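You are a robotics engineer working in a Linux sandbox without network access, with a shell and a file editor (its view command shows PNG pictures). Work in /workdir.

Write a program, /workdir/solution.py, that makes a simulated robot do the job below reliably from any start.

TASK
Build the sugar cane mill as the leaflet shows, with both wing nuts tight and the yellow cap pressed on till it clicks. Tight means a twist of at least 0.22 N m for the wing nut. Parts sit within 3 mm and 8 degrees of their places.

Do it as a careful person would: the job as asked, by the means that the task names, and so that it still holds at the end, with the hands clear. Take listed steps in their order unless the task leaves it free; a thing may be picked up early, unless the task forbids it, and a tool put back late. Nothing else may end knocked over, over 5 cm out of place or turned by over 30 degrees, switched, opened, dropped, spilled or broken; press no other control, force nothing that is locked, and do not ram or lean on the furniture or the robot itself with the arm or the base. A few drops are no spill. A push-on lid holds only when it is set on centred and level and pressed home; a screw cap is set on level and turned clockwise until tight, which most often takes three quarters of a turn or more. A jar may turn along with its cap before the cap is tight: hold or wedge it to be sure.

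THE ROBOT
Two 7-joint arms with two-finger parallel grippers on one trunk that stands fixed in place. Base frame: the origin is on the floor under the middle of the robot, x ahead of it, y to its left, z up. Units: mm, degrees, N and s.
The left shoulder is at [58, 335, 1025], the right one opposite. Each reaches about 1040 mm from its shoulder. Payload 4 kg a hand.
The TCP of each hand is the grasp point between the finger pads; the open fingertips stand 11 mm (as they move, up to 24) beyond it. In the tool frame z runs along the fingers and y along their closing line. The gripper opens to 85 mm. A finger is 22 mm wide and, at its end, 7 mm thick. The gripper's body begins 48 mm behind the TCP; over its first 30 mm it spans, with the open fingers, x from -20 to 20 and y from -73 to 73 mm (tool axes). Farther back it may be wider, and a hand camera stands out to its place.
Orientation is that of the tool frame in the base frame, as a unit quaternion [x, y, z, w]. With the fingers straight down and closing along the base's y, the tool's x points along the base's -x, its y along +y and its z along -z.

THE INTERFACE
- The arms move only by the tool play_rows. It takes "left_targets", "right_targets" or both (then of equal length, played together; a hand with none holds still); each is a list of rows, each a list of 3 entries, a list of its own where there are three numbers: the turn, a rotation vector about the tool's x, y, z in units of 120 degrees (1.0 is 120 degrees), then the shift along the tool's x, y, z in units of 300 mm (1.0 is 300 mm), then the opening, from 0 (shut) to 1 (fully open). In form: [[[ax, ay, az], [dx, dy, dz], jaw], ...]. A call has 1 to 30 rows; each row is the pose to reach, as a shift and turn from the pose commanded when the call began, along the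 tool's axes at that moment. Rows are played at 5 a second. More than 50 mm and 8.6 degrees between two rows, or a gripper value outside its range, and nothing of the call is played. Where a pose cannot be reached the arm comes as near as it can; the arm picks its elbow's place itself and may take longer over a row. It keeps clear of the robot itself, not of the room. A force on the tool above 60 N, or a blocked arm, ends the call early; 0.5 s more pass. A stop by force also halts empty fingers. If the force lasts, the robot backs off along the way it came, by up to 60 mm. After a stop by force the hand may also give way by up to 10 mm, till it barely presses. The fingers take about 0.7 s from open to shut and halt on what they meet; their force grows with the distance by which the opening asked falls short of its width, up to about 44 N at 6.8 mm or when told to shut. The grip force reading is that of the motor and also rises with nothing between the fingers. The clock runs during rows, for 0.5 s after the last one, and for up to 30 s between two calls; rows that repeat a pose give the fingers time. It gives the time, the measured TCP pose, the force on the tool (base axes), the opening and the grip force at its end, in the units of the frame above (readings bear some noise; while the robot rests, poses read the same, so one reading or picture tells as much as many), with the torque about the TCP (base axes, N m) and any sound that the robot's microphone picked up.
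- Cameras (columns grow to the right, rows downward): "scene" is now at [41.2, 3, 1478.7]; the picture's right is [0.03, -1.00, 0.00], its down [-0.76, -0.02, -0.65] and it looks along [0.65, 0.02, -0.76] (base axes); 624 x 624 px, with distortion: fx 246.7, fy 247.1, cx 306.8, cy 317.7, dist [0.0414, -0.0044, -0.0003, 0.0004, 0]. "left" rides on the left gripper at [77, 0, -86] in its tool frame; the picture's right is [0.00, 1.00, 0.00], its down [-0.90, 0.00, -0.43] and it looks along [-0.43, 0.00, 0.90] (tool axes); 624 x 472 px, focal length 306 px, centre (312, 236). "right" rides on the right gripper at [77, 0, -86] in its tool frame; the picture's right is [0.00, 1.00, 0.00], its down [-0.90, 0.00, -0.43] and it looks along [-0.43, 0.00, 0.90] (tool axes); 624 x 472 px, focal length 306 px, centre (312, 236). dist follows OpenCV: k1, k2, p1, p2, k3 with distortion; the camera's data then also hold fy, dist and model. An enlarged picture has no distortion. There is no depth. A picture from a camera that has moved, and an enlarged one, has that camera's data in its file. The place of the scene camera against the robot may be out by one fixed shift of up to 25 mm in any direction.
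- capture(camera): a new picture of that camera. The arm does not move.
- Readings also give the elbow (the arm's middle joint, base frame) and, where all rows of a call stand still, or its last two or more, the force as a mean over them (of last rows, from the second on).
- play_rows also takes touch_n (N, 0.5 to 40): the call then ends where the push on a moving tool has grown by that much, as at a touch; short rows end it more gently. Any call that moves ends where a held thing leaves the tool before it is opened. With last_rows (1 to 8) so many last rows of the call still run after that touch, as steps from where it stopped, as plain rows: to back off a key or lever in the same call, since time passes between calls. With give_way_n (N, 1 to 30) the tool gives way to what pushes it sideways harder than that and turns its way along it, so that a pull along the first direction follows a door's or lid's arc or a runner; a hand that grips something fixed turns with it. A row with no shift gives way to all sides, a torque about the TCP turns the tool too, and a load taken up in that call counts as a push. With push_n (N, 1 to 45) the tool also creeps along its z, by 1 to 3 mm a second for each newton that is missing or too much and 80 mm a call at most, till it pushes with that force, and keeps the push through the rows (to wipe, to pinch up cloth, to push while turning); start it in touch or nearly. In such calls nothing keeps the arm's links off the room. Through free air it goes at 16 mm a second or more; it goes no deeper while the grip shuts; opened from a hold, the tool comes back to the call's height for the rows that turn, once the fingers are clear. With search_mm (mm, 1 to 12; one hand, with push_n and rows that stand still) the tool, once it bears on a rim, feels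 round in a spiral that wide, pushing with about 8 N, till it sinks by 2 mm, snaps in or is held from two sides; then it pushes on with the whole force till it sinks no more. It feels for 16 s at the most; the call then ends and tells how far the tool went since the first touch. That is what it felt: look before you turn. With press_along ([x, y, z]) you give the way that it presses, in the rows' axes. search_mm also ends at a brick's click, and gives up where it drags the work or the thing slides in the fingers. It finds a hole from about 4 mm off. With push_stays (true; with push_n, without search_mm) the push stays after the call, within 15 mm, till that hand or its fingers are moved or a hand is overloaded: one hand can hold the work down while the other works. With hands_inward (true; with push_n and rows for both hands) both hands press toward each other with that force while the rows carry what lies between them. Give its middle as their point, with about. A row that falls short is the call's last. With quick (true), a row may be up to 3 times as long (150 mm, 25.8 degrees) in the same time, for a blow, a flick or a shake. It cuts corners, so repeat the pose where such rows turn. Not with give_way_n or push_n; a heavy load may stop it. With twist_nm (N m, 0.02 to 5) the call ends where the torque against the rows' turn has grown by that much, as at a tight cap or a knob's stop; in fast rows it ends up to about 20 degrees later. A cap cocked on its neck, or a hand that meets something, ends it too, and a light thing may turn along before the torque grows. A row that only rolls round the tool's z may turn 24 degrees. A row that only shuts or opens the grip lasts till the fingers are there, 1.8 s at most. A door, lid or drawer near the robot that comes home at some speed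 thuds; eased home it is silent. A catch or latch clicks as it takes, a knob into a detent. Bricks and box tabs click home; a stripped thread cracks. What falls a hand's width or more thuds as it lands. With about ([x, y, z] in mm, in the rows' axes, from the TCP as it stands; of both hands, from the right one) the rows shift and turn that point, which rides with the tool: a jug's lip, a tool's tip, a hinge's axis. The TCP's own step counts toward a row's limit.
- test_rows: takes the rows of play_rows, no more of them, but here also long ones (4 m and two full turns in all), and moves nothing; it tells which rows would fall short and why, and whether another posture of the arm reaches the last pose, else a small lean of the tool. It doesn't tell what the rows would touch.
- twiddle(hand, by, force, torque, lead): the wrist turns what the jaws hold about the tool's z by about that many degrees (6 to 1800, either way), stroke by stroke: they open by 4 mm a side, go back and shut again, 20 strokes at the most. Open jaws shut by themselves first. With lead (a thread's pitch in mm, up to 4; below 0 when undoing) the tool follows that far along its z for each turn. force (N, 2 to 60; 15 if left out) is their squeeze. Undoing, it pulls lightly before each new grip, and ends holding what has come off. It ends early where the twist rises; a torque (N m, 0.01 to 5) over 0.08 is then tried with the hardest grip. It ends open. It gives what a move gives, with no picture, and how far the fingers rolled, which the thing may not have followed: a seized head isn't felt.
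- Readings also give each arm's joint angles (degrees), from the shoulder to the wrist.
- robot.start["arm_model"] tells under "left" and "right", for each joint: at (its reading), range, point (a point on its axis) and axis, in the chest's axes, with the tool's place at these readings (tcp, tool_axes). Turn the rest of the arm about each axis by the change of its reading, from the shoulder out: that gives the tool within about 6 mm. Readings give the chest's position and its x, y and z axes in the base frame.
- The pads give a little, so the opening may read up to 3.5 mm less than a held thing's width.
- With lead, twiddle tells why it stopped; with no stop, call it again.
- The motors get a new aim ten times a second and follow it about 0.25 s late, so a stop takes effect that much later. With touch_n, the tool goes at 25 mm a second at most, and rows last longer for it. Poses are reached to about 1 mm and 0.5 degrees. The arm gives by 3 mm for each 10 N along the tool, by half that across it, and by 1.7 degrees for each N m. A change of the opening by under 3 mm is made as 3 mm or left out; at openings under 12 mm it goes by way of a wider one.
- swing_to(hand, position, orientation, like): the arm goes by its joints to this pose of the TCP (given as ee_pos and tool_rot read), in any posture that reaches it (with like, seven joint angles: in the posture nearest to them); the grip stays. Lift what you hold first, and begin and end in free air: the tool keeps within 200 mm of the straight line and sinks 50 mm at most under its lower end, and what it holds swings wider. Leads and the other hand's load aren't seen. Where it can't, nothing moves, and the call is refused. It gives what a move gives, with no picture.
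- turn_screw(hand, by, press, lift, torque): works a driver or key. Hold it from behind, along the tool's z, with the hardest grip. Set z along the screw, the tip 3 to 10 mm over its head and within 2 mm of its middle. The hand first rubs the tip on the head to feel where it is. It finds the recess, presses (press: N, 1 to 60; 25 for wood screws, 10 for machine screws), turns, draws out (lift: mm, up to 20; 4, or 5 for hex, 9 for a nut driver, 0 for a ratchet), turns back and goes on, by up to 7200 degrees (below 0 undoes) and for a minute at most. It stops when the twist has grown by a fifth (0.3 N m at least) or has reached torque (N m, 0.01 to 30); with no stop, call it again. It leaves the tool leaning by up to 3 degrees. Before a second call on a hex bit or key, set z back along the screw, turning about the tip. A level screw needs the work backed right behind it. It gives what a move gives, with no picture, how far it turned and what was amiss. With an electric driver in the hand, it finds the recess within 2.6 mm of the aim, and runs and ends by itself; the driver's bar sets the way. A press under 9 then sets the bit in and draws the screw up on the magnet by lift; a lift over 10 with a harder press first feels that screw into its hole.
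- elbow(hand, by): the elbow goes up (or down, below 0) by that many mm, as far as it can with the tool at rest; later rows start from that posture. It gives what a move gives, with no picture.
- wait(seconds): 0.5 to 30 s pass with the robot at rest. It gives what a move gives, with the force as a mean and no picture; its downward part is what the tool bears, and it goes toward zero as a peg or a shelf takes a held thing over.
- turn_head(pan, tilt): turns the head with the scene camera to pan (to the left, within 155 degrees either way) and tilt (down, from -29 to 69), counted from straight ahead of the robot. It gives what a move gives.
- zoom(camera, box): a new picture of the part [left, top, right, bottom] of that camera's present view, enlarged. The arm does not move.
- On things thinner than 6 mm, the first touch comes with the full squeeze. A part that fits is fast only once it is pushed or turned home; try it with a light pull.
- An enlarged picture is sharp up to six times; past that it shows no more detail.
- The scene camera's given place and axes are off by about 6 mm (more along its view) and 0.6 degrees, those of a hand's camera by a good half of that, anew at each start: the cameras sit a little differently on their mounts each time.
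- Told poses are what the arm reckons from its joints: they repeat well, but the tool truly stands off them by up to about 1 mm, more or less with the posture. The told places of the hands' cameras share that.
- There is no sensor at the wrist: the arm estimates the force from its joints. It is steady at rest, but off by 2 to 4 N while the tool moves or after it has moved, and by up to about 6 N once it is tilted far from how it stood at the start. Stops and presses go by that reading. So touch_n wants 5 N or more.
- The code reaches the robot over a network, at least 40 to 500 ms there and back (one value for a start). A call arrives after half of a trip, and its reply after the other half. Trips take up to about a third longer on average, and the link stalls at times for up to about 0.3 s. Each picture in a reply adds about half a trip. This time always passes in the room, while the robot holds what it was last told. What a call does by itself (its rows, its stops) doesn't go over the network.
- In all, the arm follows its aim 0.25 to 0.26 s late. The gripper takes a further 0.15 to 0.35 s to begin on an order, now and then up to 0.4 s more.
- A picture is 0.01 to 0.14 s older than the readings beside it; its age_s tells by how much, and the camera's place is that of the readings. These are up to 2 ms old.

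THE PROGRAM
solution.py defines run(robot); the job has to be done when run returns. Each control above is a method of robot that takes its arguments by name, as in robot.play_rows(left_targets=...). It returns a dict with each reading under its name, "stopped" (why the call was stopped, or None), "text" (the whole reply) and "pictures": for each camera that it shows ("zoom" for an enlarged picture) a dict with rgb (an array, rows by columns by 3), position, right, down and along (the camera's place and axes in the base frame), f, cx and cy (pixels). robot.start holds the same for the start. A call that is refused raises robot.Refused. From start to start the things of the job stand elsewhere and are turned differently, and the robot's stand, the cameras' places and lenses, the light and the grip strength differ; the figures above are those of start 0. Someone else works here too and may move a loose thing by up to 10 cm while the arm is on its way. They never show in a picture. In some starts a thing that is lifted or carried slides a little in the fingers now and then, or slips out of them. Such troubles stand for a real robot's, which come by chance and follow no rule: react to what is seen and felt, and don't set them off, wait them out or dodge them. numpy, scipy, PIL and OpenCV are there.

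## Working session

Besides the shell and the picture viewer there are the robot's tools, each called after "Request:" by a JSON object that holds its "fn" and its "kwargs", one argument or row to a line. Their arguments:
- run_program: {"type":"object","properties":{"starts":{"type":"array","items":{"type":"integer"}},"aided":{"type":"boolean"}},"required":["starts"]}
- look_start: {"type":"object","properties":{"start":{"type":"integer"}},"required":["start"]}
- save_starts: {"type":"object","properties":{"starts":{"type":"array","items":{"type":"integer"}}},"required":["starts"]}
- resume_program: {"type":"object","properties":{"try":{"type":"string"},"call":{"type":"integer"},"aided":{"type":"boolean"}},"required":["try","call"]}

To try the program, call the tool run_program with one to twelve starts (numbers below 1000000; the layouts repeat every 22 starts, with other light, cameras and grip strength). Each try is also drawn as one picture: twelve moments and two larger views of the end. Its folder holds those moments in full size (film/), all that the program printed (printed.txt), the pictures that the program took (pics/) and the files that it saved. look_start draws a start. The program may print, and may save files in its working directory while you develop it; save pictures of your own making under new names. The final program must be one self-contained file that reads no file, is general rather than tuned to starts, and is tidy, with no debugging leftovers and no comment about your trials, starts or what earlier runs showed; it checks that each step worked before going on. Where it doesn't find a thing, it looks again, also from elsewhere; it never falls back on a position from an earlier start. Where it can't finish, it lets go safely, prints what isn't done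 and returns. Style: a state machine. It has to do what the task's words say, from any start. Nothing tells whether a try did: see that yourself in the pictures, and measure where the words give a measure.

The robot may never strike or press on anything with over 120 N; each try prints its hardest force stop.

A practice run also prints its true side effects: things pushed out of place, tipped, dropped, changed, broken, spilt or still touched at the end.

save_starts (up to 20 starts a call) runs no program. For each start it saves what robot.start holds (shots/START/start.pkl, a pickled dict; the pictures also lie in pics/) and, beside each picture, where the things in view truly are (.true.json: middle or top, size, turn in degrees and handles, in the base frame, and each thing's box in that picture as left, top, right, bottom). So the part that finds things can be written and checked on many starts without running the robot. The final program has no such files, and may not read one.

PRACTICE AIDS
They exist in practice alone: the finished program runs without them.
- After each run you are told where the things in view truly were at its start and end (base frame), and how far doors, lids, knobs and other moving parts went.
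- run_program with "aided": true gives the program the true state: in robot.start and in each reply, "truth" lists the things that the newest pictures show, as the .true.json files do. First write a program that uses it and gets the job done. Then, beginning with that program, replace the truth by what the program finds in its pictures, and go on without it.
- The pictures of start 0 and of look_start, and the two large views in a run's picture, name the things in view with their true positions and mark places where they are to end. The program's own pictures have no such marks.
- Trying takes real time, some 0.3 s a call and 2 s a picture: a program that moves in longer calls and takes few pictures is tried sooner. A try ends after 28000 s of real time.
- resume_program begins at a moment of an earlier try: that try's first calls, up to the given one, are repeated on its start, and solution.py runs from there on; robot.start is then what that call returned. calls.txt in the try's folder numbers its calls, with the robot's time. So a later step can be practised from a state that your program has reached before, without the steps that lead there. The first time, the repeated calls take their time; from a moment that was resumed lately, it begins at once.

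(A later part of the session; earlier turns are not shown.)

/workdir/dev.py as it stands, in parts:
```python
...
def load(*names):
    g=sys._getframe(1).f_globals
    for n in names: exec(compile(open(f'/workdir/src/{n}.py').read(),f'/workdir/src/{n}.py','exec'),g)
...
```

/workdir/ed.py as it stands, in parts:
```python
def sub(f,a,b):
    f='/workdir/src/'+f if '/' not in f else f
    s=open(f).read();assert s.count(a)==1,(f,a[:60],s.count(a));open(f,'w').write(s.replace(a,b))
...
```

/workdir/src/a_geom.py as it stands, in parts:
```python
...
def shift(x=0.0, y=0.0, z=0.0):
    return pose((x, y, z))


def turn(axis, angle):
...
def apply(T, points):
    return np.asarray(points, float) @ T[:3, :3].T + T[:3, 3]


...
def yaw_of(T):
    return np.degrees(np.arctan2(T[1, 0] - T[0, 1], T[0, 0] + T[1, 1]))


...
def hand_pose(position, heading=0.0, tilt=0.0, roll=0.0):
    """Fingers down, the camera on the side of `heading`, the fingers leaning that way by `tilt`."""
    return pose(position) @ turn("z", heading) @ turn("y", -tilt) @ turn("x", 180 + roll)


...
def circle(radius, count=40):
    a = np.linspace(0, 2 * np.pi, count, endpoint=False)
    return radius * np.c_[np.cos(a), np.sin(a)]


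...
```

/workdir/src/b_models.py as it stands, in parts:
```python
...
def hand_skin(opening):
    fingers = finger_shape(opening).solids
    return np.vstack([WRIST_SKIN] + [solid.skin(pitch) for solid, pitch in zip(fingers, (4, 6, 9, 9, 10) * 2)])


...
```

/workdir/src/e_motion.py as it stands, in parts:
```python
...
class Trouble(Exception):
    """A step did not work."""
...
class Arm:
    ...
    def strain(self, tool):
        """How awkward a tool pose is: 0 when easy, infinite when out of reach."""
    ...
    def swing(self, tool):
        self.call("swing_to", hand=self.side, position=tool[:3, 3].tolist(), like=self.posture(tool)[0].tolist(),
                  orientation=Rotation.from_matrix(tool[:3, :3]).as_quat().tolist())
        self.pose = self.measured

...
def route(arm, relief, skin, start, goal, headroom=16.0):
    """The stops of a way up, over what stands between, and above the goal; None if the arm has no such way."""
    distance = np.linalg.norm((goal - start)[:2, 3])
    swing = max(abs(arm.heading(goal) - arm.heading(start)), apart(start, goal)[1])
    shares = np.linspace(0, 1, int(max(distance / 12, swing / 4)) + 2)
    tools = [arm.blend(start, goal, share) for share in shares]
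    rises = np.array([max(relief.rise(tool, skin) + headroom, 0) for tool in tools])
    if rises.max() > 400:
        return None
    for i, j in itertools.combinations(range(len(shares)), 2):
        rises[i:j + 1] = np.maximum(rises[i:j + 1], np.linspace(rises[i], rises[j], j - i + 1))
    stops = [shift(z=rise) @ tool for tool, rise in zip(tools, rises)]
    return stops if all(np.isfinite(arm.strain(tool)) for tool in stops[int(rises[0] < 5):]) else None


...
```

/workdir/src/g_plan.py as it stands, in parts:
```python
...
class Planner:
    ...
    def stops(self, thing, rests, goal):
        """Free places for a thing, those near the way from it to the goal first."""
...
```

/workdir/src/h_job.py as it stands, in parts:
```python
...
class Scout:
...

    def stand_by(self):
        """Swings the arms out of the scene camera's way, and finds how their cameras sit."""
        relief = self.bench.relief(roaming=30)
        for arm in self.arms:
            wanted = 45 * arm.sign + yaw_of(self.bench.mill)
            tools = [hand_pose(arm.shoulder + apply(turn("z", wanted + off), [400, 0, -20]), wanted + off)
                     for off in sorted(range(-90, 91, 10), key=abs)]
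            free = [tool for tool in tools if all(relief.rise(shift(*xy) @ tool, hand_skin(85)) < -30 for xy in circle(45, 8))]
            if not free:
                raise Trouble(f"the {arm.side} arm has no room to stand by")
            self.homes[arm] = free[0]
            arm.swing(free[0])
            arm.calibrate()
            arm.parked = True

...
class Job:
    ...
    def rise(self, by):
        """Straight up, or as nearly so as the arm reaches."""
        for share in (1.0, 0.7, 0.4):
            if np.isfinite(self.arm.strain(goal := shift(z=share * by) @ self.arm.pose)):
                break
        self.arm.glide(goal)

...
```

```bash
cd /workdir && cat src/g_plan.py src/z_dev.py build.py lg.py
```

```text
# ------------------------------------------------------------------ grips, seats and plans

ALL_ROUND, BOTH_WAYS, END_ON = range(0, 360, 15), (0, 180), (90, 270)
SKEWED = (0, 15, 30, 150, 165, 180, 195, 210, 330, 345)
TILTS = (0, 10, 20, 30, 45, 60, 75, 90, 120, 135, -10, -20, -30, -45, -60, -120, -135)
HOVER = 55.0


class Grip:
    """Fingers across the point (x, 0, z) of a part, their tips `depth` past it and within the heights `room`."""

    def __init__(self, z, width, depth, room, headings=ALL_ROUND, tilts=TILTS, rolls=(0,), x=0.0, cost=0.0, mounts=True):
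        self.point, self.width, self.depth, self.room = np.array([x, 0.0, z]), width, depth, room
        self.ways, self.cost, self.mounts = list(itertools.product(tilts, headings, rolls)), cost, mounts

    @functools.lru_cache(maxsize=None)
    def tool(self, tilt, heading, roll=0):
        """The tool's pose in the part's frame; on a shallow part a leaning pad takes it near its lower corner."""
        tip, half = fingertip(self.width), self.width / 2 + 6.7
        aside = np.clip(tilt / 9, -5, 5) * np.sign(91 - abs(tilt)) if self.depth < 7 else 0.0
        tool = hand_pose(self.point, heading, tilt, roll) @ shift(aside, 0, self.depth - tip)
        pads = apply(tool, corners(-6.5, 6.5, -half, half, tip - 30, tip - 4.5))[:, 2]
        if abs(tilt) > 90:
            return shift(z=min(0.0, self.room[1] - 4.5 - pads.max())) @ tool
        return shift(z=max(0.0, self.room[0] + 4.5 - pads.min())) @ tool


ROLLER_GRIPS = [Grip(95, 14, 6, (88.5, 120), tilts=(0, 10, 20, 30, -10, -20)),
                Grip(55, 50, 12, (25, 80), tilts=(30, 45, 60, 75, 90, 135, -45, -60, -75, -90, -135), cost=2.0)]
BEAM_TILTS = (0, 10, 20, 30, 40, -10, -20, -30)
GRIPS = {BUSH: [Grip(14.5, 30, 3.2, (11.3, 17.3))],
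         LONG_ROLLER: ROLLER_GRIPS,
         SHORT_ROLLER: ROLLER_GRIPS,
         GUIDE: [Grip(44, 64, 1.5, (20, 68), END_ON), Grip(60, 8, 12, (30, 68), BOTH_WAYS, cost=4.0)],
         BEAM: [Grip(8, 42, 6, (1.5, 14), BOTH_WAYS, BEAM_TILTS, (0, 6, -6, 12, -12), x, abs(x) / 20)
                for x in (0, 30, -30)],
         NUT: [Grip(6, 18, 4.3, (1.7, 18.3), SKEWED), Grip(14, 40, 7, (3, 18.3), END_ON, cost=3.0, mounts=False)]
         + [Grip(16, 4, 3.3, (12.7, 18.3), BOTH_WAYS, x=x, cost=6.0, mounts=False) for x in (15, -15)],
         GEAR: [Grip(16, 26, 4.5, (11.5, 20.3)), Grip(5, 59, 3.5, (1.5, 20), range(15, 360, 30), cost=5.0, mounts=False)],
         CRANK: [Grip(8, 26, 6.3, (1.7, 14), SKEWED), Grip(56, 22, 9, (30, 68), x=88, cost=3.0, mounts=False)],
         CAP: [Grip(8, 24, 5, (3, 15.3))]}


class Seat:
    """A place in the mill.  A part is clear of it `entry` mm higher up, and fits it every `period` degrees.
    The edges within `span` mm of it show a camera where it is."""

    def __init__(self, step, kind, place, entry, period, span, steepest=90):
        self.step, self.kind, self.pose, self.entry = step, kind, place, entry
        self.period, self.span, self.steepest = period, span, steepest
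        self.y, self.keyed = place[1, 3], kind in (GEAR, CRANK)


def leaflet_seats():
    across = turn("z", 90)
    meshing = {y: shift(0, y) @ turn("z", 15 * bool(y)) for y in SHAFTS}
    return ([Seat(2, BUSH, shift(0, y, -10), 10, 15, 75) for y in SHAFTS]
            + [Seat(3, SHORT_ROLLER if y else LONG_ROLLER, shift(z=-6.6) @ meshing[y], 15.6, 90, 55) for y in SHAFTS]
            + [Seat(4, GUIDE, shift(*SLOT) @ across, 10, 180, 60),
               Seat(5, BEAM, shift(z=BEAM_SEAT) @ across, 65.6, 180, 135)]
            + [Seat(6, NUT, shift(0, y, BEAM_TOP), STUD_TOP - BEAM_TOP, 15, 30, steepest=0) for y in POSTS]
            + [Seat(7.5 if y else 7, GEAR, shift(z=BEAM_TOP) @ meshing[y], 21.4 if y else 49.6, 90, 18) for y in SHAFTS]
            + [Seat(8, CRANK, shift(z=118), 27.6, 360, 18),
               Seat(9, CAP, shift(z=134.5), 11.1, 15, 18)])


class Hold:
    """A way for an arm to have its fingers round a part at some place."""

    def __init__(self, arm, grip, way, tool, opening, cost):
        self.arm, self.grip, self.tool, self.opening, self.cost = arm, grip, tool, opening, cost
        self.tilt, self.heading, self.roll = way


def holds(arms, relief, kind, place, lift, picking):
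    """All holds that are in reach, also `lift` mm higher up, and leave the open fingers room."""
    found = []
    gaps = ((16, 5, 0), (16, 3, 0.6), (11, 2, 2), (8, 1, 5)) if picking else ((10, 4, 0), (10, 2, 1.5), (7, 1, 4))
    for grip in GRIPS[kind]:
        for way in grip.ways:
            tool = place @ grip.tool(*way)
            if tool[2, 2] > 0.05 or abs(tool[2, 1]) > 0.25 or way[2] and not picking:
                continue
            strains = [(arm, 0.5 * (arm.strain(tool) + arm.strain(shift(z=lift) @ tool))) for arm in arms]
            strains = [(arm, strain) for arm, strain in strains if np.isfinite(strain)]
            for gap, margin, tightness in gaps if strains else ():
                opening = min(round(grip.width + gap), FULL_OPENING)
                if relief.rise(tool, hand_skin(opening), margin) < -0.3:
                    cost = grip.cost / 2 + tightness + (lean_of(-tool) / 40) ** 2 + (way[2] / 6) ** 2
                    found += [Hold(arm, grip, way, tool, opening, cost + strain) for arm, strain in strains]
                    break
    return found


class Plan:
    """One arm takes a thing and puts it down: in its seat, or else somewhere better."""

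    def __init__(self, thing, pick, put, seat):
        self.thing, self.pick, self.put, self.seat, self.arm = thing, pick, put, seat, pick.arm
        self.held = inv(pick.grip.tool(pick.tilt, pick.heading))
        self.goal = put.tool @ self.held
        swing = self.arm.heading(pick.tool) - self.arm.heading(put.tool)
        self.hover = shift(z=HOVER) @ pick.tool
        distance, angle = apart(self.arm.pose, self.hover)
        self.at_hand = distance < 30 and angle < 25
        self.cost = pick.cost + put.cost + 0.5 * self.arm.parked + (swing / 140) ** 2 - 2.0 * self.at_hand

    @property
    def skin(self):
        return np.r_[hand_skin(round(self.pick.grip.width)), apply(self.held, self.thing.kind.skin)]


def pairings(thing, picks, puts, period, seat=None):
    """Each pick with the cheapest put that holds the part in the same way."""
    def key(hold):
        return hold.arm, hold.grip, hold.tilt, hold.heading % period

    best = {key(put): put for put in sorted(puts, key=lambda put: -put.cost)}
    return [Plan(thing, pick, best[key(pick)], seat) for pick in picks if key(pick) in best]


class Planner:
    """Chooses which part goes next, with which arm and grip, and by way of which stop if it needs one."""

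    def __init__(self, arms, bench):
        self.arms, self.bench = arms, bench

    def way_out(self, thing):
        """The shift that draws a thing out from under the deck, so that it can be lifted."""
        bench = self.bench
        if apply(thing.pose, thing.kind.hull.points)[:, 2].min() > bench.level + 3:
            return np.eye(4)
        deck = Relief(bench.mill, [apply(bench.mill, solid.points) for solid in BASE.shape.solids])
        outward = bench.mill[:3, 0] * np.sign(apply(inv(bench.mill), thing.middle)[0])
        shifts = (pose(distance * outward) for distance in range(0, 130, 6))
        return next((out for out in shifts if deck.rise(out @ thing.pose, thing.kind.skin, 3) < 15), np.eye(4))

    def picks(self, thing):
        return holds(self.arms, self.bench.relief(), thing.kind, thing.pose, HOVER, True)

    def mountings(self, thing, seat):
        found = holds(self.arms, self.bench.relief(thing), seat.kind, self.bench.mill @ seat.pose, seat.entry + 15, False)
        return [hold for hold in found if hold.grip.mounts and abs(hold.tilt) <= seat.steepest]

    def cheapest(self, plans):
        """The cheapest of these plans, all for one thing, that has a way from the pick to the put."""
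        if plans:
            relief, out = self.bench.relief(plans[0].thing), self.way_out(plans[0].thing)
            for plan in sorted(plans, key=lambda plan: plan.cost)[:30]:
                if route(plan.arm, relief, plan.skin, out @ plan.pick.tool, plan.put.tool):
                    return plan
        return None

    def direct(self, thing, mountings):
        """The best way straight into a seat; `mountings` are the holds at each of the seats."""
        picks, spinning = self.picks(thing), thing.pose[2, 2] < 0.9 and not thing.kind.outline
        return self.cheapest([plan for seat, puts in mountings.items()
                              for plan in pairings(thing, picks, puts, 15 if spinning else seat.period, seat)])

    def stops(self, thing, rests, goal):
        """Free places for a thing, those near the way from it to the goal first."""
        bench, kind, relief = self.bench, thing.kind, self.bench.relief(thing)
        spots = apply(bench.mill, list(itertools.product(range(-160, 161, 40), range(-450, 451, 50), [-DECK])))
        spots = [spot for spot in spots if min(arm.strain(hand_pose(spot + 60 * UP, bearing(spot))) for arm in self.arms) < 1.5]
        spots.sort(key=lambda spot: np.linalg.norm(spot - thing.middle) + 1.5 * np.linalg.norm(spot - goal))
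        for rest in rests:
            upright = rest[2, 2] > 0.99
            if upright and kind in ROLLERS:
                places = [holder.pose @ shift(x, 0, 6.4) for holder in bench.loose(HOLDER) for x in HOLDER_HOLES]
                yield from (place for place in places if relief.rise(place @ shift(z=16), kind.skin, 3) < 17)
                continue
            centred = pose(-apply(rest, kind.middle) * [1, 1, 0]) @ rest
            spins = [0] if upright and kind.outline < 90 else range(0, kind.outline if upright else 360, 45)
            places = (pose(spot) @ turn("z", yaw_of(bench.mill) + spin) @ centred for spot in spots for spin in spins)
            yield from itertools.islice((place for place in places if relief.rise(place, kind.skin, 32) < 1
                                         and bench.holds(apply(place, kind.hull.points), 25).all()), 40)

    def detour(self, thing, mountings):
        """A way to a stop from which the thing goes into a seat, or else to one where it lies better than now."""
        kind, here, picks, relief = thing.kind, thing.pose, self.picks(thing), self.bench.relief(thing)
        goal = apply(self.bench.mill, next(iter(mountings)).pose[:3, 3])
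        rests = sorted((rest for rest in kind.rests if lean_of(rest) < min(lean_of(here) + 5, 100)), key=lean_of)
        found = []
        for stop in self.stops(thing, rests, goal) if picks else ():
            puts = holds({pick.arm for pick in picks}, relief, kind, stop, HOVER, False)
            plan = self.cheapest(pairings(thing, picks, puts, kind.outline or 15))
            if plan:
                thing.pose = plan.goal
                onward = self.direct(thing, mountings)
                thing.pose = here
                if onward or lean_of(stop) < lean_of(here) - 30:
                    found.append((plan.cost + (onward.cost if onward else 100), plan))
                if len(found) > 8 or found and found[-1][0] < 8:
                    break
        return min(found, key=lambda entry: entry[0])[1] if found else None

    def plan(self, things, seats):
        """The best plan for any of these things; those that have fallen over go first, while there is most room."""
        for group in ([thing for thing in things if thing.pose[2, 2] < 0.9], things):
            mountings = {thing: {seat: self.mountings(thing, seat) for seat in seats if seat.kind is thing.kind} for thing in group}
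            plans = [plan for thing in group if (plan := self.direct(thing, mountings[thing]))]
            if plans:
                return min(plans, key=lambda plan: plan.cost)
        return next(filter(None, (self.detour(thing, mountings[thing]) for thing in things)), None)

    def refuge(self, arm, thing, held):
        """A free place where the arm can put down what it holds, however that sits in the fingers."""
        kind, relief = thing.kind, self.bench.relief(thing)
        skin = hand_skin(round(arm.opening) + 10)
        lowest = apply(thing.pose, kind.hull.points)[:, 2].min()
        as_held = pose(-thing.middle * [1, 1, 0] - lowest * UP) @ thing.pose
        for stop in self.stops(thing, sorted(kind.rests, key=lean_of) + [as_held], thing.middle):
            for angle in range(0, 360, kind.outline or 15):
                tool = stop @ turn("z", angle) @ inv(held)
                if (arm.strain(tool) < 4 and abs(tool[2, 1]) < 0.25 and relief.rise(tool, skin, 4) < 0
                        and route(arm, relief, np.r_[skin, apply(held, kind.skin)], arm.pose, tool)):
                    return tool @ held
        return None


# ---- dev hooks
import pickle, time as _time, base64, zlib, traceback
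np.set_printoptions(precision=1, suppress=True, linewidth=200)
_LOG=open('log.txt','w');_J=[None];_N=[0]
def log(*a):
    j=_J[0];print('%4d %6.1f'%(_N[0],j.scout.readings['time'] if j else 0),*a,file=_LOG,flush=True)
_call=Arm.call
def _c(s,name,**k):
    _N[0]+=1
    try: r=_call(s,name,**k)
    except Trouble as e: log('   REFUSED',e);raise
    if name not in('capture','zoom'):
        o={a:(np.round(b,2) if not isinstance(b,str) else b) for a,b in k.items() if 'targets' not in a and a not in('hand','like','orientation','press_along')}
        n=len(k.get(s.side+'_targets',[]))
        log('     ',s.side[0],name[:5],n,o or '',s.read('ee_pos'),'w%.1f'%s.opening,'F',s.read('wrist_force'),'Tz%.2f'%s.read('ft_torque')[2],r.get('stopped') or '',r.get('heard') or '', r['text'][-300:].replace('\n',' ') if 'search_mm' in k or name=='twiddle' else '','yaw%.1f'%s.heading(s.measured) if 'twist_nm' in k or name=='wait' else '','| J',s.read('joint angles').round().astype(int),'nom',s.posture(s.measured)[0].round().astype(int),'E',s.read('elbow').round().astype(int))
    return r
Arm.call=_c
_loc=locate
_NAMES={id(k.shape):k.name for k in PARTS+(BASE,HOLDER,LEAFLET)};_V=[0]
def locate(views,shape,place,spread,frame=None,others=()):
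    f=_loc(views,shape,place,spread,frame,others)
    if _V[0]:
        fr=pose(place[:3,3]) if frame is None else frame
        log('    fit',_NAMES.get(id(shape),'site'),'%.2f'%f.score,f.count,to_twist(inv(fr)@f.pose@inv(place)@fr))
        _FITS.append((_N[0],_NAMES.get(id(shape)),views[0].pose,views[0].tool,f.pose,f.score));pickle.dump(_FITS,open('fits.pkl','wb'))
    return f
_FITS=[]
def _state(j):
    seats=j.scout.__dict__.setdefault('_all',list(j.open_seats))
    return dict(mill=j.bench.mill,fix=[p for s,p in j.bench.fixtures],things=[(t.kind.name,t.pose,t.seat and seats.index(t.seat)) for t in j.bench.things],
      mounts=[a.mount for a in j.scout.arms],head=(j.scout.head.mount,j.scout.head.frame.told),homes=[j.scout.homes[a] for a in j.scout.arms],parked=[a.parked for a in j.scout.arms],asked=[a.asked for a in j.scout.arms],last=j.last_seen,seats=[s.pose for s in seats])
_STATES={}
def _wrap(cls,name,verbose=0):
    f=getattr(cls,name)
    def g(s,*a,**k):
        j=_J[0];t=_time.process_time();old=_V[0];_V[0]=verbose
        if name=='choose' and j.bench:
            _STATES[_N[0]]=_state(j);pickle.dump(_STATES,open('states.pkl','wb'))
        log(name.upper() if cls is Job and not a else '  '+name,*[x for x in a if isinstance(x,(Exception,int,float))],j.thing.kind.name if j.thing and name in('grasp','insert') else '')
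        if name=='setback': print('setback',_N[0],a[1].__name__,a[0])
        try: r=f(s,*a,**k)
        finally: _V[0]=old
        if name=='choose' and j.plan:
            p=j.plan;log('  plan',p.thing.kind.name,p.thing.middle,'lean%.0f'%lean_of(p.thing.pose),p.arm.side,'w',p.pick.grip.width,'tilt',p.pick.tilt,'roll',p.pick.roll,'open',p.pick.opening,'cost%.1f'%p.cost,'seat' if p.seat else 'STOP',apply(inv(j.bench.mill),p.goal[:3,3]),'cpu%.1f'%(_time.process_time()-t))
        if name in('lower',): log('   ->',round(r,2))
        if name=='scan': log('   missing',[k.name for k in s.missing()],'cpu%.1f'%(_time.process_time()-t))
        return r
    g.__name__=name;setattr(cls,name,g)
for _n in 'survey choose approach grasp put_aside lose release finish setback lower press press_home tighten'.split(): _wrap(Job,_n)
for _n in 'carry insert set_down screw regrip check'.split(): _wrap(Job,_n,1)
_wrap(Bench,'scan');_wrap(Bench,'inspect',1)
RESUME=None
def run(robot):
    if RESUME:
        d=pickle.loads(zlib.decompress(base64.b64decode(RESUME)));_N[0]=d['n']
        for p in d['pics'].values(): p['rgb']=np.zeros(p['rgb'],np.uint8)
        class R:
            start=dict(robot.start,pictures=d['pics'],**{'chest position':[0.1,0,1024.9]});Refused=robot.Refused
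            def __getattr__(s,n): return getattr(robot,n)
        j=_J[0]=Job(R());sc=j.scout;seats=sc._all=list(j.open_seats);b=j.bench=sc.bench=Bench(d['mill']);b.fixtures=[(LEAFLET.shape,p) for p in d['fix']]
        for n,p,k in d['things']:
            t=Thing([q for q in PARTS+(HOLDER,) if q.name==n][0],p);b.things.append(t)
            if k is not None: t.seat=seats[k];j.open_seats.remove(t.seat)
            elif abs(apply(p,t.kind.hull.points)[:,2].min()-b.level)<5: t.pose=shift(z=b.level-apply(p,t.kind.hull.points)[:,2].min())@p
        for a,m,h,pk,ak in zip(sc.arms,d['mounts'],d['homes'],d['parked'],d['asked']): a.mount=m;sc.homes[a]=h;a.parked=pk;a.asked=ak
        sc.head.mount,sc.head.frame.told=d['head'];j.planner=Planner(sc.arms,b);j.last_seen=d['last'];j.survey=j.choose
    else: j=_J[0]=Job(robot)
    t=_time.time()
    try: j.run()
    except Exception: traceback.print_exc(limit=-4);log(traceback.format_exc())
    print('end: calls',_N[0],'time',j.scout.readings['time'],'real',round(_time.time()-t),'cpu',round(_time.process_time()))
import sys,glob,pickle,zlib,base64,json
parts=sorted(glob.glob('src/[a-h]_*.py'))
s=''.join(open(p).read() for p in parts)
if 'final' not in sys.argv:
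    d=open('src/z_dev.py').read()
    if len(sys.argv)>2:
        st=pickle.load(open(glob.glob(f'runs/{sys.argv[1]}*')[0]+'/states.pkl','rb'));n=int(sys.argv[2]);x=dict(st[n],n=n)
        x['pics']={c:dict(json.load(open(f'shots/0/pics/000_{c}.json')),rgb=(624 if c=='scene' else 472,624,3)) for c in('left','right','scene')}
        d=d.replace('RESUME=None','RESUME='+repr(base64.b64encode(zlib.compress(pickle.dumps(x))).decode()))
    s+=d
    import os
    if os.environ.get('EXP'): s+=open(os.environ['EXP']).read()
compile(s,'solution.py','exec');open('solution.py','w').write(s);print(len(s.splitlines()),'lines')
import sys,glob,re
# lg.py run from to [all]
f=glob.glob(f'runs/{sys.argv[1]}*')[0]+'/log.txt';a,b=int(sys.argv[2]),int(sys.argv[3]);full=len(sys.argv)>4;ins=False
for l in open(f):
    try: n=int(l[:4])
    except: print(l.rstrip());continue
    if 'inspect' in l: ins=1;continue
    if ins and 'fit' in l:
        ins+=1
        if ins>(4 if full else 2): continue
    else: ins=False
    if not a<=n<=b or re.search(r'scan $|CHOOSE|TAKE_AIM|missing \[\]|RELEASE|CHECK|  lower|APPROACH|CARRY',l): continue
    if not full and re.search(r' [lr] (play_|elbow)',l) and not re.search('stopped|click|thud|crack|push_n',l): continue
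    if 'J' not in sys.argv: l=l.split('| J')[0]
    l=re.sub(r'np.float64\(([-\d.]+)\)',r'\1',l);l=re.sub(r'stopped in row (\d+) \(\w+ hand\): the (\w+) on.*?(?=\[|$)',r'STOP\1 \2 ',l);l=re.sub(r' +',' ',l).replace('[ ','[').replace("'",'')
    print(l.rstrip()[:230])
```

Request:
{"fn": "resume_program", "kwargs": {
  "try": "009_start3",
  "call": 309
}}

```text
start 3: the program ran to its end; ended at 763 s after 86 calls; force stops 0; side effects: none; picture: runs/015_start3/film.png
truly, at the start (base frame, mm): brass bush middle [765.0, 327.0, 729.0], turned -133.0 degrees; short roller middle [690.0, 267.0, 782.0], turned 160.0 degrees; red gear wheel middle [512.0, 1.0, 731.0], turned 38.0 degrees; brass bush middle [483.0, -248.0, 729.0], turned -123.0 degrees; long drive roller middle [659.0, 451.0, 796.0], turned 27.0 degrees; red gear wheel middle [710.0, -351.0, 731.0], turned -12.0 degrees; brass bush middle [511.0, -134.0, 729.0], turned 68.0 degrees; short roller middle [689.0, 358.0, 782.0], turned -61.0 degrees; red gear wheel middle [583.0, -392.0, 731.0], turned -17.0 degrees; cane guide middle [546.0, 203.0, 759.0], turned 3.0 degrees; top beam middle [777.0, 10.0, 728.0], turned -107.0 degrees; mill crank middle [584.0, -260.0, 755.0], turned 167.0 degrees; wing nut middle [501.0, 85.0, 730.0], turned -116.0 degrees; wing nut middle [517.0, 483.0, 730.0], turned -50.0 degrees; yellow shaft cap middle [845.0, -316.0, 728.0], turned 22.0 degrees
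truly, at the end (base frame, mm): short roller middle [641.0, -64.0, 815.0], turned 104.0 degrees; red gear wheel middle [512.0, 1.0, 731.0], turned 38.0 degrees; long drive roller middle [640.0, -10.0, 829.0], turned 1.0 degrees; red gear wheel middle [710.0, -351.0, 731.0], turned -12.0 degrees; short roller middle [640.0, 44.0, 816.0], turned -74.0 degrees; red gear wheel middle [583.0, -392.0, 731.0], turned -17.0 degrees; cane guide middle [598.0, 16.0, 795.0], turned -90.0 degrees; top beam middle [640.0, -11.0, 848.0], turned -90.0 degrees; mill crank middle [584.0, -260.0, 755.0], turned 167.0 degrees; wing nut middle [640.0, -126.0, 866.0], turned -163.0 degrees; wing nut middle [517.0, 483.0, 730.0], turned -50.0 degrees; yellow shaft cap middle [845.0, -316.0, 728.0], turned 22.0 degrees; leaflet middle [981.0, 35.0, 853.0], turned -87.0 degrees; wooden roller holder middle [541.0, 313.0, 731.0], turned -87.0 degrees
setback 395 approach the right arm has no free way
setback 395 approach the right arm has no free way
setback 395 approach the right arm has no free way
setback 395 approach the right arm has no free way
setback 395 approach the right arm has no free way
setback 395 approach the right arm has no free way
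setback 395 approach the right arm has no free way
setback 395 approach the right arm has no free way
setback 395 approach the right arm has no free way
setback 395 approach the right arm has no free way
setback 395 approach the right arm has no free way
setback 395 finish the right arm has no free way
Not done: step 6, the wing nut is not mounted.
Not done: step 7, the gear is not mounted.
Not done: step 7, the gear is not mounted.
Not done: step 7, the gear is not mounted.
Not done: step 8, the crank is not mounted.
Not done: step 9, the cap is not mounted.
Not done: the right arm has no free way.
end: calls 395 time 762.7 real 258 cpu 20
```

```bash
cd /workdir && python lg.py 015 309 400 all J | cut -c1-260 | (head -45; echo ...; tail -62)
```

```text
 309 522.9 plan wing nut [497.4 86.8 730.3] lean0 right w 18 tilt 0 roll 0 open 34 cost0.0 seat [0. -116. 96.] cpu0.7
 310 524.3 r play_ 1 [640.4 -18. 922.9] w52.2 F [0.4 -1. -1.2] Tz-0.09 | J [4 50 -24 64 -11 59 76] nom [15 47 0 65 -32 63 88] E [379 -312 1298]
 311 527.7 r play_ 14 [497.7 87.1 801.3] w58.1 F [0.3 -0.4 1.6] Tz0.07 | J [46 53 6 68 -5 59 -5] nom [44 53 0 68 0 58 -9] E [297 -89 1276]
 312 527.7 fit wing nut 0.84 611 [-0. -0. -0. 0. -0. -0.]
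 312 527.7 fit wing nut 0.84 611 [0.5 0.4 -0. 0. -0. 0.2]
 312 527.7 plan wing nut [500.4 85.2 730.3] lean0 right w 18 tilt 0 roll 0 open 34 cost-2.0 seat [0. -116. 96.] cpu0.4
 312 527.7 GRASP wing nut
 313 531.5 r play_ 1 [500.7 85.6 801.3] w34.0 F [0.2 0.3 0.8] Tz0.03 | J [46 54 6 68 -6 59 -6] nom [43 53 0 68 0 59 -10] E [298 -89 1274]
 314 534.2 r play_ 11 {touch_n: 8.0} [500.4 85.3 746.2] w33.7 F [0.6 -0.9 -0.5] Tz0.16 | J [46 58 6 70 -6 53 -6] nom [43 58 0 70 0 52 -9] E [312 -77 1247]
 315 535.6 r play_ 1 [500.3 85.2 746. ] w18.1 F [0.6 -0.9 -0.3] Tz0.16 | J [46 58 6 70 -6 53 -6] nom [43 58 0 70 0 53 -10] E [312 -77 1247]
 316 539.2 r play_ 15 [619.2 -149.6 907.4] w18.1 F [-0.7 -1.3 0. ] Tz0.07 | J [23 44 11 66 -8 71 3] nom [18 44 0 66 0 70 -3] E [334 -219 1324]
 317 539.2 fit wing nut 0.84 520 [1.8 -0. -1. -0.2 0.4 2.4]
 318 539.2 fit site 0.64 203 [-0.5 1. 0. 0. -0. 0. ]
 318 539.2 INSERT wing nut
 319 541.9 r play_ 4 [638.7 -128.2 905.7] w18.1 F [-0.1 -1.4 -0.3] Tz-0.10 | J [24 48 11 59 -9 74 1] nom [19 48 0 58 0 74 -4] E [350 -208 1304]
 320 542.6 r play_ 1 [638.6 -127.5 897.8] w18.1 F [-0.4 0.8 0.4] Tz0.02 | J [24 49 11 59 -9 73 1] nom [19 49 0 59 0 73 -4] E [352 -207 1302]
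 321 542.6 fit wing nut 0.81 521 [0.1 -0. -0. 0.1 0.1 0. ]
 322 544.0 r play_ 1 [637.7 -127.7 893.5] w18.1 F [0.4 -0.4 1.6] Tz0.21 | J [24 49 11 60 -9 72 1] nom [19 49 0 60 0 72 -4] E [352 -206 1301]
 323 545.6 r play_ 5 {touch_n: 9.0} [639. -126.6 889.4] w18.1 F [0.5 -0.1 1.9] Tz0.18 STOP5 force [24 49 11 60 -9 72 1] nom [19 49 0 60 0 71 -4] E [354 -205 1299]
 323 545.6 -> 8.1
 323 545.6 SCREW
 324 549.3 r play_ 16 {twist_nm: 0.5} [640.5 -124.8 889.5] w18.1 F [1.6 2.9 2.9] Tz0.19 yaw-81.1 | J [33 51 31 61 -25 74 -86] nom [19 49 0 60 -1 71 -100] E [340 -159 1288]
 324 549.3 REGRIP
 325 550.9 r play_ 1 [640.4 -124.8 889.5] w54.0 F [1.2 -1.2 1.6] Tz0.19 | J [33 51 31 61 -25 74 -86] nom [19 49 0 60 -1 71 -100] E [340 -159 1288]
 326 550.9 fit wing nut 0.63 610 [-0.6 2.6 0. -0. 0. 0.6]
 326 550.9 fit wing nut 0.78 607 [-0.5 0.9 2.4 -0.2 -0. 0.2]
 327 558.5 r play_ 30 [639.4 -129. 884.5] w54.0 F [1.1 -0.5 -0.6] Tz0.01 | J [12 50 -16 60 13 71 99] nom [19 49 0 61 0 70 106] E [377 -269 1295]
 328 559.2 r play_ 1 [639.4 -129.1 884.4] w54.0 F [0.4 -0.3 0.4] Tz-0.01 | J [12 50 -16 60 13 71 100] nom [19 49 0 61 0 70 108] E [377 -270 1295]
 329 560.6 r play_ 1 [641.1 -127.4 884.4] w18.1 F [4.2 2.4 0.2] Tz0.16 | J [12 50 -16 60 13 71 100] nom [19 49 0 61 0 70 108] E [377 -269 1294]
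 329 560.6 SCREW
 330 567.2 r play_ 30 {twist_nm: 0.5} [639.9 -125.4 883.9] w18.1 F [0.1 2.8 0.7] Tz0.15 yaw-53.3 | J [30 50 25 61 -20 72 -61] nom [19 49 0 61 0 70 -72] E [345 -172 1291]
 331 568.7 r play_ 5 {twist_nm: 0.5} [640.3 -125.2 883.9] w18.1 F [3.2 2.6 -0.4] Tz0.24 yaw-83.4 | J [33 51 31 61 -25 73 -88] nom [19 49 0 61 0 70 -103] E [341 -156 1286]
 331 568.7 REGRIP
 332 570.5 r play_ 1 [640.3 -125.1 883.9] w53.6 F [0.2 -0.7 0.1] Tz0.19 | J [33 51 31 61 -25 73 -88] nom [19 49 0 60 0 70 -103] E [341 -156 1285]
 333 570.5 fit wing nut 0.77 588 [-0.6 2.5 0. -0. 0. 0.7]
 333 570.5 fit wing nut 0.89 581 [-0.3 1. 2.2 -0.2 -0.2 0.7]
 334 577.5 r play_ 27 [639.7 -127.9 884.8] w53.6 F [0.4 -0.3 -0.1] Tz-0.03 | J [15 50 -10 60 8 71 73] nom [19 49 0 60 0 71 78] E [372 -253 1297]
 335 578.9 r play_ 1 [640.6 -127.9 884.6] w18.1 F [2. 0.2 0.2] Tz0.03 | J [15 50 -10 60 8 71 73] nom [19 49 0 60 0 71 78] E [372 -253 1296]
 335 578.9 SCREW
 336 585.8 r play_ 30 {twist_nm: 0.5} [640.5 -124.8 883.8] w18.1 F [3. 4. 0.1] Tz0.12 yaw-82.3 | J [33 51 31 62 -25 73 -87] nom [19 49 0 61 0 70 -101] E [341 -157 1286]
 336 585.8 REGRIP
 337 587.6 r play_ 1 [640.6 -124.7 883.9] w54.0 F [0.3 0.1 0.7] Tz0.06 | J [33 51 31 62 -25 73 -87] nom [19 49 0 61 0 70 -101] E [340 -157 1287]
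 338 587.6 fit wing nut 0.76 582 [-0.8 2.5 0. -0. 0. 0.6]
 338 587.6 fit wing nut 0.88 578 [-0.6 1. 2.2 -0.2 -0.2 0.6]
 339 594.6 r play_ 27 [639.3 -127.8 884.2] w54.0 F [-0.3 -1.1 0.2] Tz0.15 | J [15 50 -10 60 8 71 74] nom [19 49 0 61 0 70 79] E [372 -254 1297]
...
 373 707.5 fit wing nut 0.89 603 [-0.3 1. 2.5 -0.2 -0.2 0.1]
 374 714.5 r play_ 27 [639.5 -127.6 884.3] w54.0 F [0.3 -0.6 0.9] Tz0.04 | J [13 50 -14 60 11 71 74] nom [19 49 0 61 0 70 81] E [375 -262 1295]
 375 716.1 r play_ 1 [640.6 -127.1 884.4] w18.1 F [1.3 -0.1 0.9] Tz0.17 | J [13 50 -14 60 11 71 74] nom [19 49 0 60 0 70 81] E [375 -262 1295]
 375 716.1 SCREW
 376 722.7 r play_ 30 {twist_nm: 0.5} [640.4 -125.5 883.8] w18.1 F [0.2 3.1 1.1] Tz0.08 yaw-79.7 | J [31 51 28 61 -22 72 -86] nom [19 49 0 61 0 70 -99] E [343 -165 1289]
 376 722.7 REGRIP
 377 724.4 r play_ 1 [640.5 -125.5 883.8] w54.0 F [-0.7 -0.3 1.2] Tz0.11 | J [31 51 28 61 -22 73 -86] nom [19 49 0 61 0 70 -99] E [343 -165 1289]
 378 724.4 fit wing nut 0.77 576 [-1. 2.2 0. -0. 0. 0. ]
 378 724.4 fit wing nut 0.89 575 [-0.7 0.7 2.3 -0.2 -0.2 0. ]
 379 731.4 r play_ 27 [639.6 -127.3 884.4] w54.0 F [0.1 0.1 1.3] Tz0.02 | J [13 50 -15 60 12 71 74] nom [19 49 0 61 0 70 81] E [376 -264 1295]
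 380 733.0 r play_ 1 [640.6 -126.8 884.5] w18.1 F [3.6 0.7 1.1] Tz0.07 | J [13 50 -14 60 12 71 74] nom [19 49 0 60 0 70 81] E [376 -263 1295]
 380 733.0 SCREW
 381 739.5 r play_ 30 {twist_nm: 0.5} [640.3 -125.7 884.1] w18.1 F [0.2 2.1 0. ] Tz0.13 yaw-79.9 | J [31 50 27 61 -22 72 -86] nom [19 49 0 61 0 70 -99] E [343 -167 1290]
 381 739.5 REGRIP
 382 740.7 r play_ 1 [640.7 -127. 883.7] w54.0 F [0.1 -0.6 0. ] Tz0.20 | J [31 51 27 61 -22 72 -86] nom [19 49 0 61 0 70 -99] E [343 -167 1290]
 383 740.7 fit wing nut 0.80 576 [-0.7 2.1 0. -0. 0. -0.2]
 383 740.7 fit wing nut 0.89 575 [-0.4 0.9 1.8 -0.2 -0.3 -0.2]
 384 747.7 r play_ 27 [639.2 -127. 883.5] w54.0 F [0.6 0.3 0. ] Tz0.15 | J [13 50 -14 60 11 71 74] nom [19 49 0 61 0 70 81] E [374 -261 1296]
 385 749.1 r play_ 1 [640.6 -126.7 883.7] w18.1 F [1.8 -0.1 -0.2] Tz0.07 | J [13 50 -14 60 11 71 74] nom [19 49 0 61 0 70 81] E [375 -261 1296]
 385 749.1 SCREW
 386 754.2 r play_ 30 {twist_nm: 0.5} [640.2 -126.4 883.7] w18.1 F [1. 0.8 1.9] Tz0.13 stopped in row 17 (right hand): the torque grew by the amount asked; the commanded pose is now the measured one yaw0.9 | J [23 49 8 61 -7 70 -1
 386 754.2 TIGHTEN
 387 755.2 r play_ 2 [640.3 -126.4 883.7] w18.1 F [0.7 -1. 2. ] Tz0.56 | J [23 49 9 61 -8 70 -16] nom [19 49 0 61 0 70 -20] E [355 -210 1300]
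 387 755.2 twist [0.44]
 388 756.1 r play_ 2 [640.3 -126.4 883.7] w18.1 F [0.1 -2.7 1.1] Tz0.50 | J [23 49 10 61 -8 70 -18] nom [19 49 0 61 0 70 -23] E [355 -209 1300]
 388 756.1 twist [0.44, 0.38]
 389 757.1 r play_ 2 [640.3 -126.3 883.7] w18.1 F [-0.9 -2.3 -0.4] Tz0.45 | J [24 49 10 61 -8 70 -21] nom [19 49 0 61 0 70 -26] E [354 -207 1300]
 389 757.1 twist [0.44, 0.38, 0.33]
 390 758.1 r play_ 2 [640.4 -126.3 883.7] w18.1 F [-0.5 -2.2 -0.4] Tz0.44 | J [24 49 11 61 -9 70 -24] nom [19 49 0 61 0 70 -29] E [353 -205 1300]
 390 758.1 twist [0.44, 0.38, 0.33, 0.32]
 391 759.0 r play_ 2 [640.3 -126.3 883.7] w18.1 F [0.3 -0.2 1.6] Tz0.67 | J [24 49 12 61 -9 70 -26] nom [19 49 0 61 0 70 -32] E [353 -204 1300]
 391 759.0 twist [0.44, 0.38, 0.33, 0.32, 0.55]
 392 760.0 r play_ 2 [640.4 -126.3 883.6] w18.5 F [-1. 0. 0.6] Tz0.80 | J [25 49 12 61 -10 70 -29] nom [19 49 0 61 0 69 -35] E [352 -202 1300]
 392 760.0 twist [0.44, 0.38, 0.33, 0.32, 0.55, 0.68]
 393 761.2 r play_ 1 [640.3 -126.3 883.6] w28.5 F [-1.1 0.3 1.3] Tz0.09 | J [25 49 13 62 -10 70 -30] nom [19 49 0 61 0 69 -36] E [352 -201 1299]
 394 762.7 r play_ 5 [640.1 -126.3 939.2] w28.5 F [0.9 -1.4 -0.3] Tz-0.01 | J [25 46 13 56 -10 78 -31] nom [19 46 0 56 0 77 -36] E [341 -207 1313]
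 395 762.7 fit wing nut 0.78 610 [-1. 1. 0. -0. 0. 34.2]
 395 762.7 fit wing nut 0.86 610 [-0.2 0.6 1.8 -0.5 -0.3 34.1]
 395 762.7 plan wing nut [517.6 481.8 730.3] lean0 left w 18 tilt 0 roll 0 open 34 cost0.5 seat [0. 116. 96.] cpu0.2
 395 762.7 setback the right arm has no free way
 395 762.7 plan wing nut [517.6 481.8 730.3] lean0 left w 18 tilt 0 roll 0 open 34 cost0.5 seat [0. 116. 96.] cpu0.2
 395 762.7 setback the right arm has no free way
 395 762.7 plan wing nut [517.6 481.8 730.3] lean0 left w 18 tilt 0 roll 0 open 34 cost0.5 seat [0. 116. 96.] cpu0.2
 395 762.7 setback the right arm has no free way
 395 762.7 plan wing nut [517.6 481.8 730.3] lean0 left w 18 tilt 0 roll 0 open 34 cost0.5 seat [0. 116. 96.] cpu0.2
 395 762.7 setback the right arm has no free way
 395 762.7 plan wing nut [517.6 481.8 730.3] lean0 left w 18 tilt 0 roll 0 open 34 cost0.5 seat [0. 116. 96.] cpu0.2
 395 762.7 setback the right arm has no free way
 395 762.7 plan wing nut [517.6 481.8 730.3] lean0 left w 18 tilt 0 roll 0 open 34 cost0.5 seat [0. 116. 96.] cpu0.2
 395 762.7 setback the right arm has no free way
 395 762.7 plan wing nut [517.6 481.8 730.3] lean0 left w 18 tilt 0 roll 0 open 34 cost0.5 seat [0. 116. 96.] cpu0.2
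 395 762.7 setback the right arm has no free way
 395 762.7 plan wing nut [517.6 481.8 730.3] lean0 left w 18 tilt 0 roll 0 open 34 cost0.5 seat [0. 116. 96.] cpu0.2
 395 762.7 setback the right arm has no free way
 395 762.7 plan wing nut [517.6 481.8 730.3] lean0 left w 18 tilt 0 roll 0 open 34 cost0.5 seat [0. 116. 96.] cpu0.2
 395 762.7 setback the right arm has no free way
 395 762.7 plan wing nut [517.6 481.8 730.3] lean0 left w 18 tilt 0 roll 0 open 34 cost0.5 seat [0. 116. 96.] cpu0.2
 395 762.7 setback the right arm has no free way
 395 762.7 plan wing nut [517.6 481.8 730.3] lean0 left w 18 tilt 0 roll 0 open 34 cost0.5 seat [0. 116. 96.] cpu0.2
 395 762.7 setback the right arm has no free way
 395 762.7 FINISH
 395 762.7 setback the right arm has no free way
```

```bash
cd /workdir && cat dev.py | head -60; cat e2.py; python - <<'E'
import pickle,numpy as np
st=pickle.load(open('runs/015_start3/states.pkl','rb'));print(list(st))
d=st[395];print([h[:3,3].round() for h in d['homes']], d['mill'].round(2))
E
```

```text
import json,pickle,glob,os,sys
import numpy as np, cv2
np.set_printoptions(precision=2,suppress=True,linewidth=170)
def load(*names):
    g=sys._getframe(1).f_globals
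    for n in names: exec(compile(open(f'/workdir/src/{n}.py').read(),f'/workdir/src/{n}.py','exec'),g)
def pic(path):
    path=path.replace('.png','')
    d=json.load(open(path+'.json')); d['rgb']=cv2.imread(path+'.png')[...,::-1].copy(); return d
def overlay(view,items,k=2,others=(),crop=None):
    im=cv2.resize(view.rgb,None,fx=k,fy=k,interpolation=cv2.INTER_CUBIC)
    im=(255*(im/255.)**0.7).astype(np.uint8)
    allp=[]
    for n,(shape,place) in enumerate(items):
        p,t=view.edges(shape,place,others,most=99999)
        uv=(view.project(p@place[:3,:3].T+place[:3,3])+0.5)*k-0.5
        allp.append(uv)
        for u,v in uv: cv2.circle(im,(int(round(u*16)),int(round(v*16))),16,[(0,255,255),(255,0,255),(255,255,0),(255,128,0)][n%4],-1,cv2.LINE_AA,4)
    if crop is not None and len(np.vstack(allp)):
        a=np.vstack(allp);lo=np.maximum(a.min(0)-crop,0).astype(int);hi=(a.max(0)+crop).astype(int);im=im[lo[1]:hi[1],lo[0]:hi[0]]
    return im
def tile(ims,out,cols,size=None):
    if size: ims=[cv2.resize(i,None,fx=min(size[0]/i.shape[1],size[1]/i.shape[0]),fy=min(size[0]/i.shape[1],size[1]/i.shape[0]),interpolation=cv2.INTER_AREA) for i in ims]
    w=max(i.shape[1] for i in ims);h=max(i.shape[0] for i in ims);rows=(len(ims)+cols-1)//cols
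    S=np.zeros((h*rows,w*cols,3),np.uint8)
    for k,i in enumerate(ims): S[(k//cols)*h:(k//cols)*h+i.shape[0],(k%cols)*w:(k%cols)*w+i.shape[1]]=i
    cv2.imwrite(out,S[...,::-1])

def choose(self):
    sc=self.scout
    Arm.look=lambda s,p=None:True
    sc.halves=lambda:[]
    sc.park(sc.arms[1])
    v=sc.views(None)
    for k in range(14): log('VIEW',k);next(v)
    return self.finish
Job.choose=choose
[309, 312, 395]
[array([ 291.,  565., 1005.]), array([ 379., -412., 1005.])] [[  1.     0.     0.   640.48]
 [ -0.     1.     0.   -12.23]
 [  0.     0.     1.   760.28]
 [  0.     0.     0.     1.  ]]
```

```bash
cd /workdir && tail -3 runs/015_start3/calls.txt | cut -c1-200; head -3 runs/015_start3/calls.txt | cut -c1-200; cat ed.py
python - <<'E'
from ed import *
sub('src/h_job.py','''    def stand_by(self):
        """Swings the arms out of the scene camera's way, and finds how their cameras sit."""
        relief = self.bench.relief(roaming=30)
        for arm in self.arms:
            wanted = 45 * arm.sign + yaw_of(self.bench.mill)
            tools = [hand_pose(arm.shoulder + apply(turn("z", wanted + off), [400, 0, -20]), wanted + off)
                     for off in sorted(range(-90, 91, 10), key=abs)]
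            free = [tool for tool in tools if all(relief.rise(shift(*xy) @ tool, hand_skin(85)) < -30 for xy in circle(45, 8))]
            if not free:
                raise Trouble(f"the {arm.side} arm has no room to stand by")
            self.homes[arm] = free[0]
            arm.swing(free[0])
''','''    def home_for(self, arm):
        """A tool pose that is out of the way of the other arm and of the scene camera."""
        relief, wanted = self.bench.relief(roaming=30), 45 * arm.sign + yaw_of(self.bench.mill)
        for off in sorted(range(-90, 91, 10), key=abs):
            tool = hand_pose(arm.shoulder + apply(turn("z", wanted + off), [400, 0, -20]), wanted + off)
            if all(relief.rise(shift(*xy) @ tool, hand_skin(85)) < -30 for xy in circle(45, 8)):
                return tool
        raise Trouble(f"the {arm.side} arm has no room to stand by")

    def stand_by(self):
        """Swings the arms home, and finds how their cameras sit."""
        for arm in self.arms:
            self.homes[arm] = self.home_for(arm)
            arm.swing(self.homes[arm])
''')
sub('src/z_dev.py','sc.homes[a]=h;','sc.homes[a]=sc.home_for(a);')
E
python build.py 015 395
```

```text
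393 761.2 s play_rows
394 762.7 s play_rows
395 762.8 s zoom
1 7.9 s swing_to
2 9.3 s play_rows
3 9.3 s zoom
def sub(f,a,b):
    f='/workdir/src/'+f if '/' not in f else f
    s=open(f).read();assert s.count(a)==1,(f,a[:60],s.count(a));open(f,'w').write(s.replace(a,b))
def between(f,a,b,new):
    f='/workdir/src/'+f
    s=open(f).read();assert s.count(a)==1,(f,a,s.count(a));i=s.index(a);j=s.index(b,i+1) if b else len(s);open(f,'w').write(s[:i]+new+s[j:])
2119 lines
```

Request:
{"fn": "resume_program", "kwargs": {
  "try": "015_start3",
  "call": 395
}}

```text
start 3: the program ran to its end; ended at 767 s after 2 calls; force stops 0; side effects: none; picture: runs/016_start3/film.png
truly, at the start (base frame, mm): brass bush middle [765.0, 327.0, 729.0], turned -133.0 degrees; short roller middle [690.0, 267.0, 782.0], turned 160.0 degrees; red gear wheel middle [512.0, 1.0, 731.0], turned 38.0 degrees; brass bush middle [483.0, -248.0, 729.0], turned -123.0 degrees; long drive roller middle [659.0, 451.0, 796.0], turned 27.0 degrees; red gear wheel middle [710.0, -351.0, 731.0], turned -12.0 degrees; brass bush middle [511.0, -134.0, 729.0], turned 68.0 degrees; short roller middle [689.0, 358.0, 782.0], turned -61.0 degrees; red gear wheel middle [583.0, -392.0, 731.0], turned -17.0 degrees; cane guide middle [546.0, 203.0, 759.0], turned 3.0 degrees; top beam middle [777.0, 10.0, 728.0], turned -107.0 degrees; mill crank middle [584.0, -260.0, 755.0], turned 167.0 degrees; wing nut middle [501.0, 85.0, 730.0], turned -116.0 degrees; wing nut middle [517.0, 483.0, 730.0], turned -50.0 degrees; yellow shaft cap middle [845.0, -316.0, 728.0], turned 22.0 degrees
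truly, at the end (base frame, mm): short roller middle [641.0, -64.0, 815.0], turned 104.0 degrees; red gear wheel middle [512.0, 1.0, 731.0], turned 38.0 degrees; long drive roller middle [640.0, -10.0, 829.0], turned 1.0 degrees; red gear wheel middle [710.0, -351.0, 731.0], turned -12.0 degrees; short roller middle [640.0, 44.0, 816.0], turned -74.0 degrees; red gear wheel middle [583.0, -392.0, 731.0], turned -17.0 degrees; cane guide middle [598.0, 16.0, 795.0], turned -90.0 degrees; top beam middle [640.0, -11.0, 848.0], turned -90.0 degrees; mill crank middle [584.0, -260.0, 755.0], turned 167.0 degrees; wing nut middle [640.0, -126.0, 866.0], turned -163.0 degrees; wing nut middle [517.0, 483.0, 730.0], turned -50.0 degrees; yellow shaft cap middle [845.0, -316.0, 728.0], turned 22.0 degrees; wooden roller holder middle [541.0, 313.0, 731.0], turned -87.0 degrees
setback 397 approach the left arm has no free way
setback 397 approach the left arm has no free way
setback 397 approach the left arm has no free way
setback 397 approach the left arm has no free way
setback 397 approach the left arm has no free way
setback 397 approach the left arm has no free way
setback 397 approach the left arm has no free way
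setback 397 approach the left arm has no free way
setback 397 approach the left arm has no free way
setback 397 approach the left arm has no free way
setback 397 approach the left arm has no free way
Not done: step 6, the wing nut is not mounted.
Not done: step 7, the gear is not mounted.
Not done: step 7, the gear is not mounted.
Not done: step 7, the gear is not mounted.
Not done: step 8, the crank is not mounted.
Not done: step 9, the cap is not mounted.
Not done: the left arm has no free way.
end: calls 397 time 767.4 real 5 cpu 3
```

```bash
cd /workdir && python - <<'E'
from ed import *
sub('src/e_motion.py','''    return stops if all(np.isfinite(arm.strain(tool)) for tool in stops[int(rises[0] < 5):]) else None
''','''    reached = [np.isfinite(arm.strain(tool)) for tool in stops]
    if rises[0] < 5 and reached[-1]:
        reached = reached[reached.index(True):] if np.isinf(arm.strain(start)) else reached[1:]
    return stops if all(reached) else None
''')
E
python build.py 015 395
```

```text
2122 lines
```

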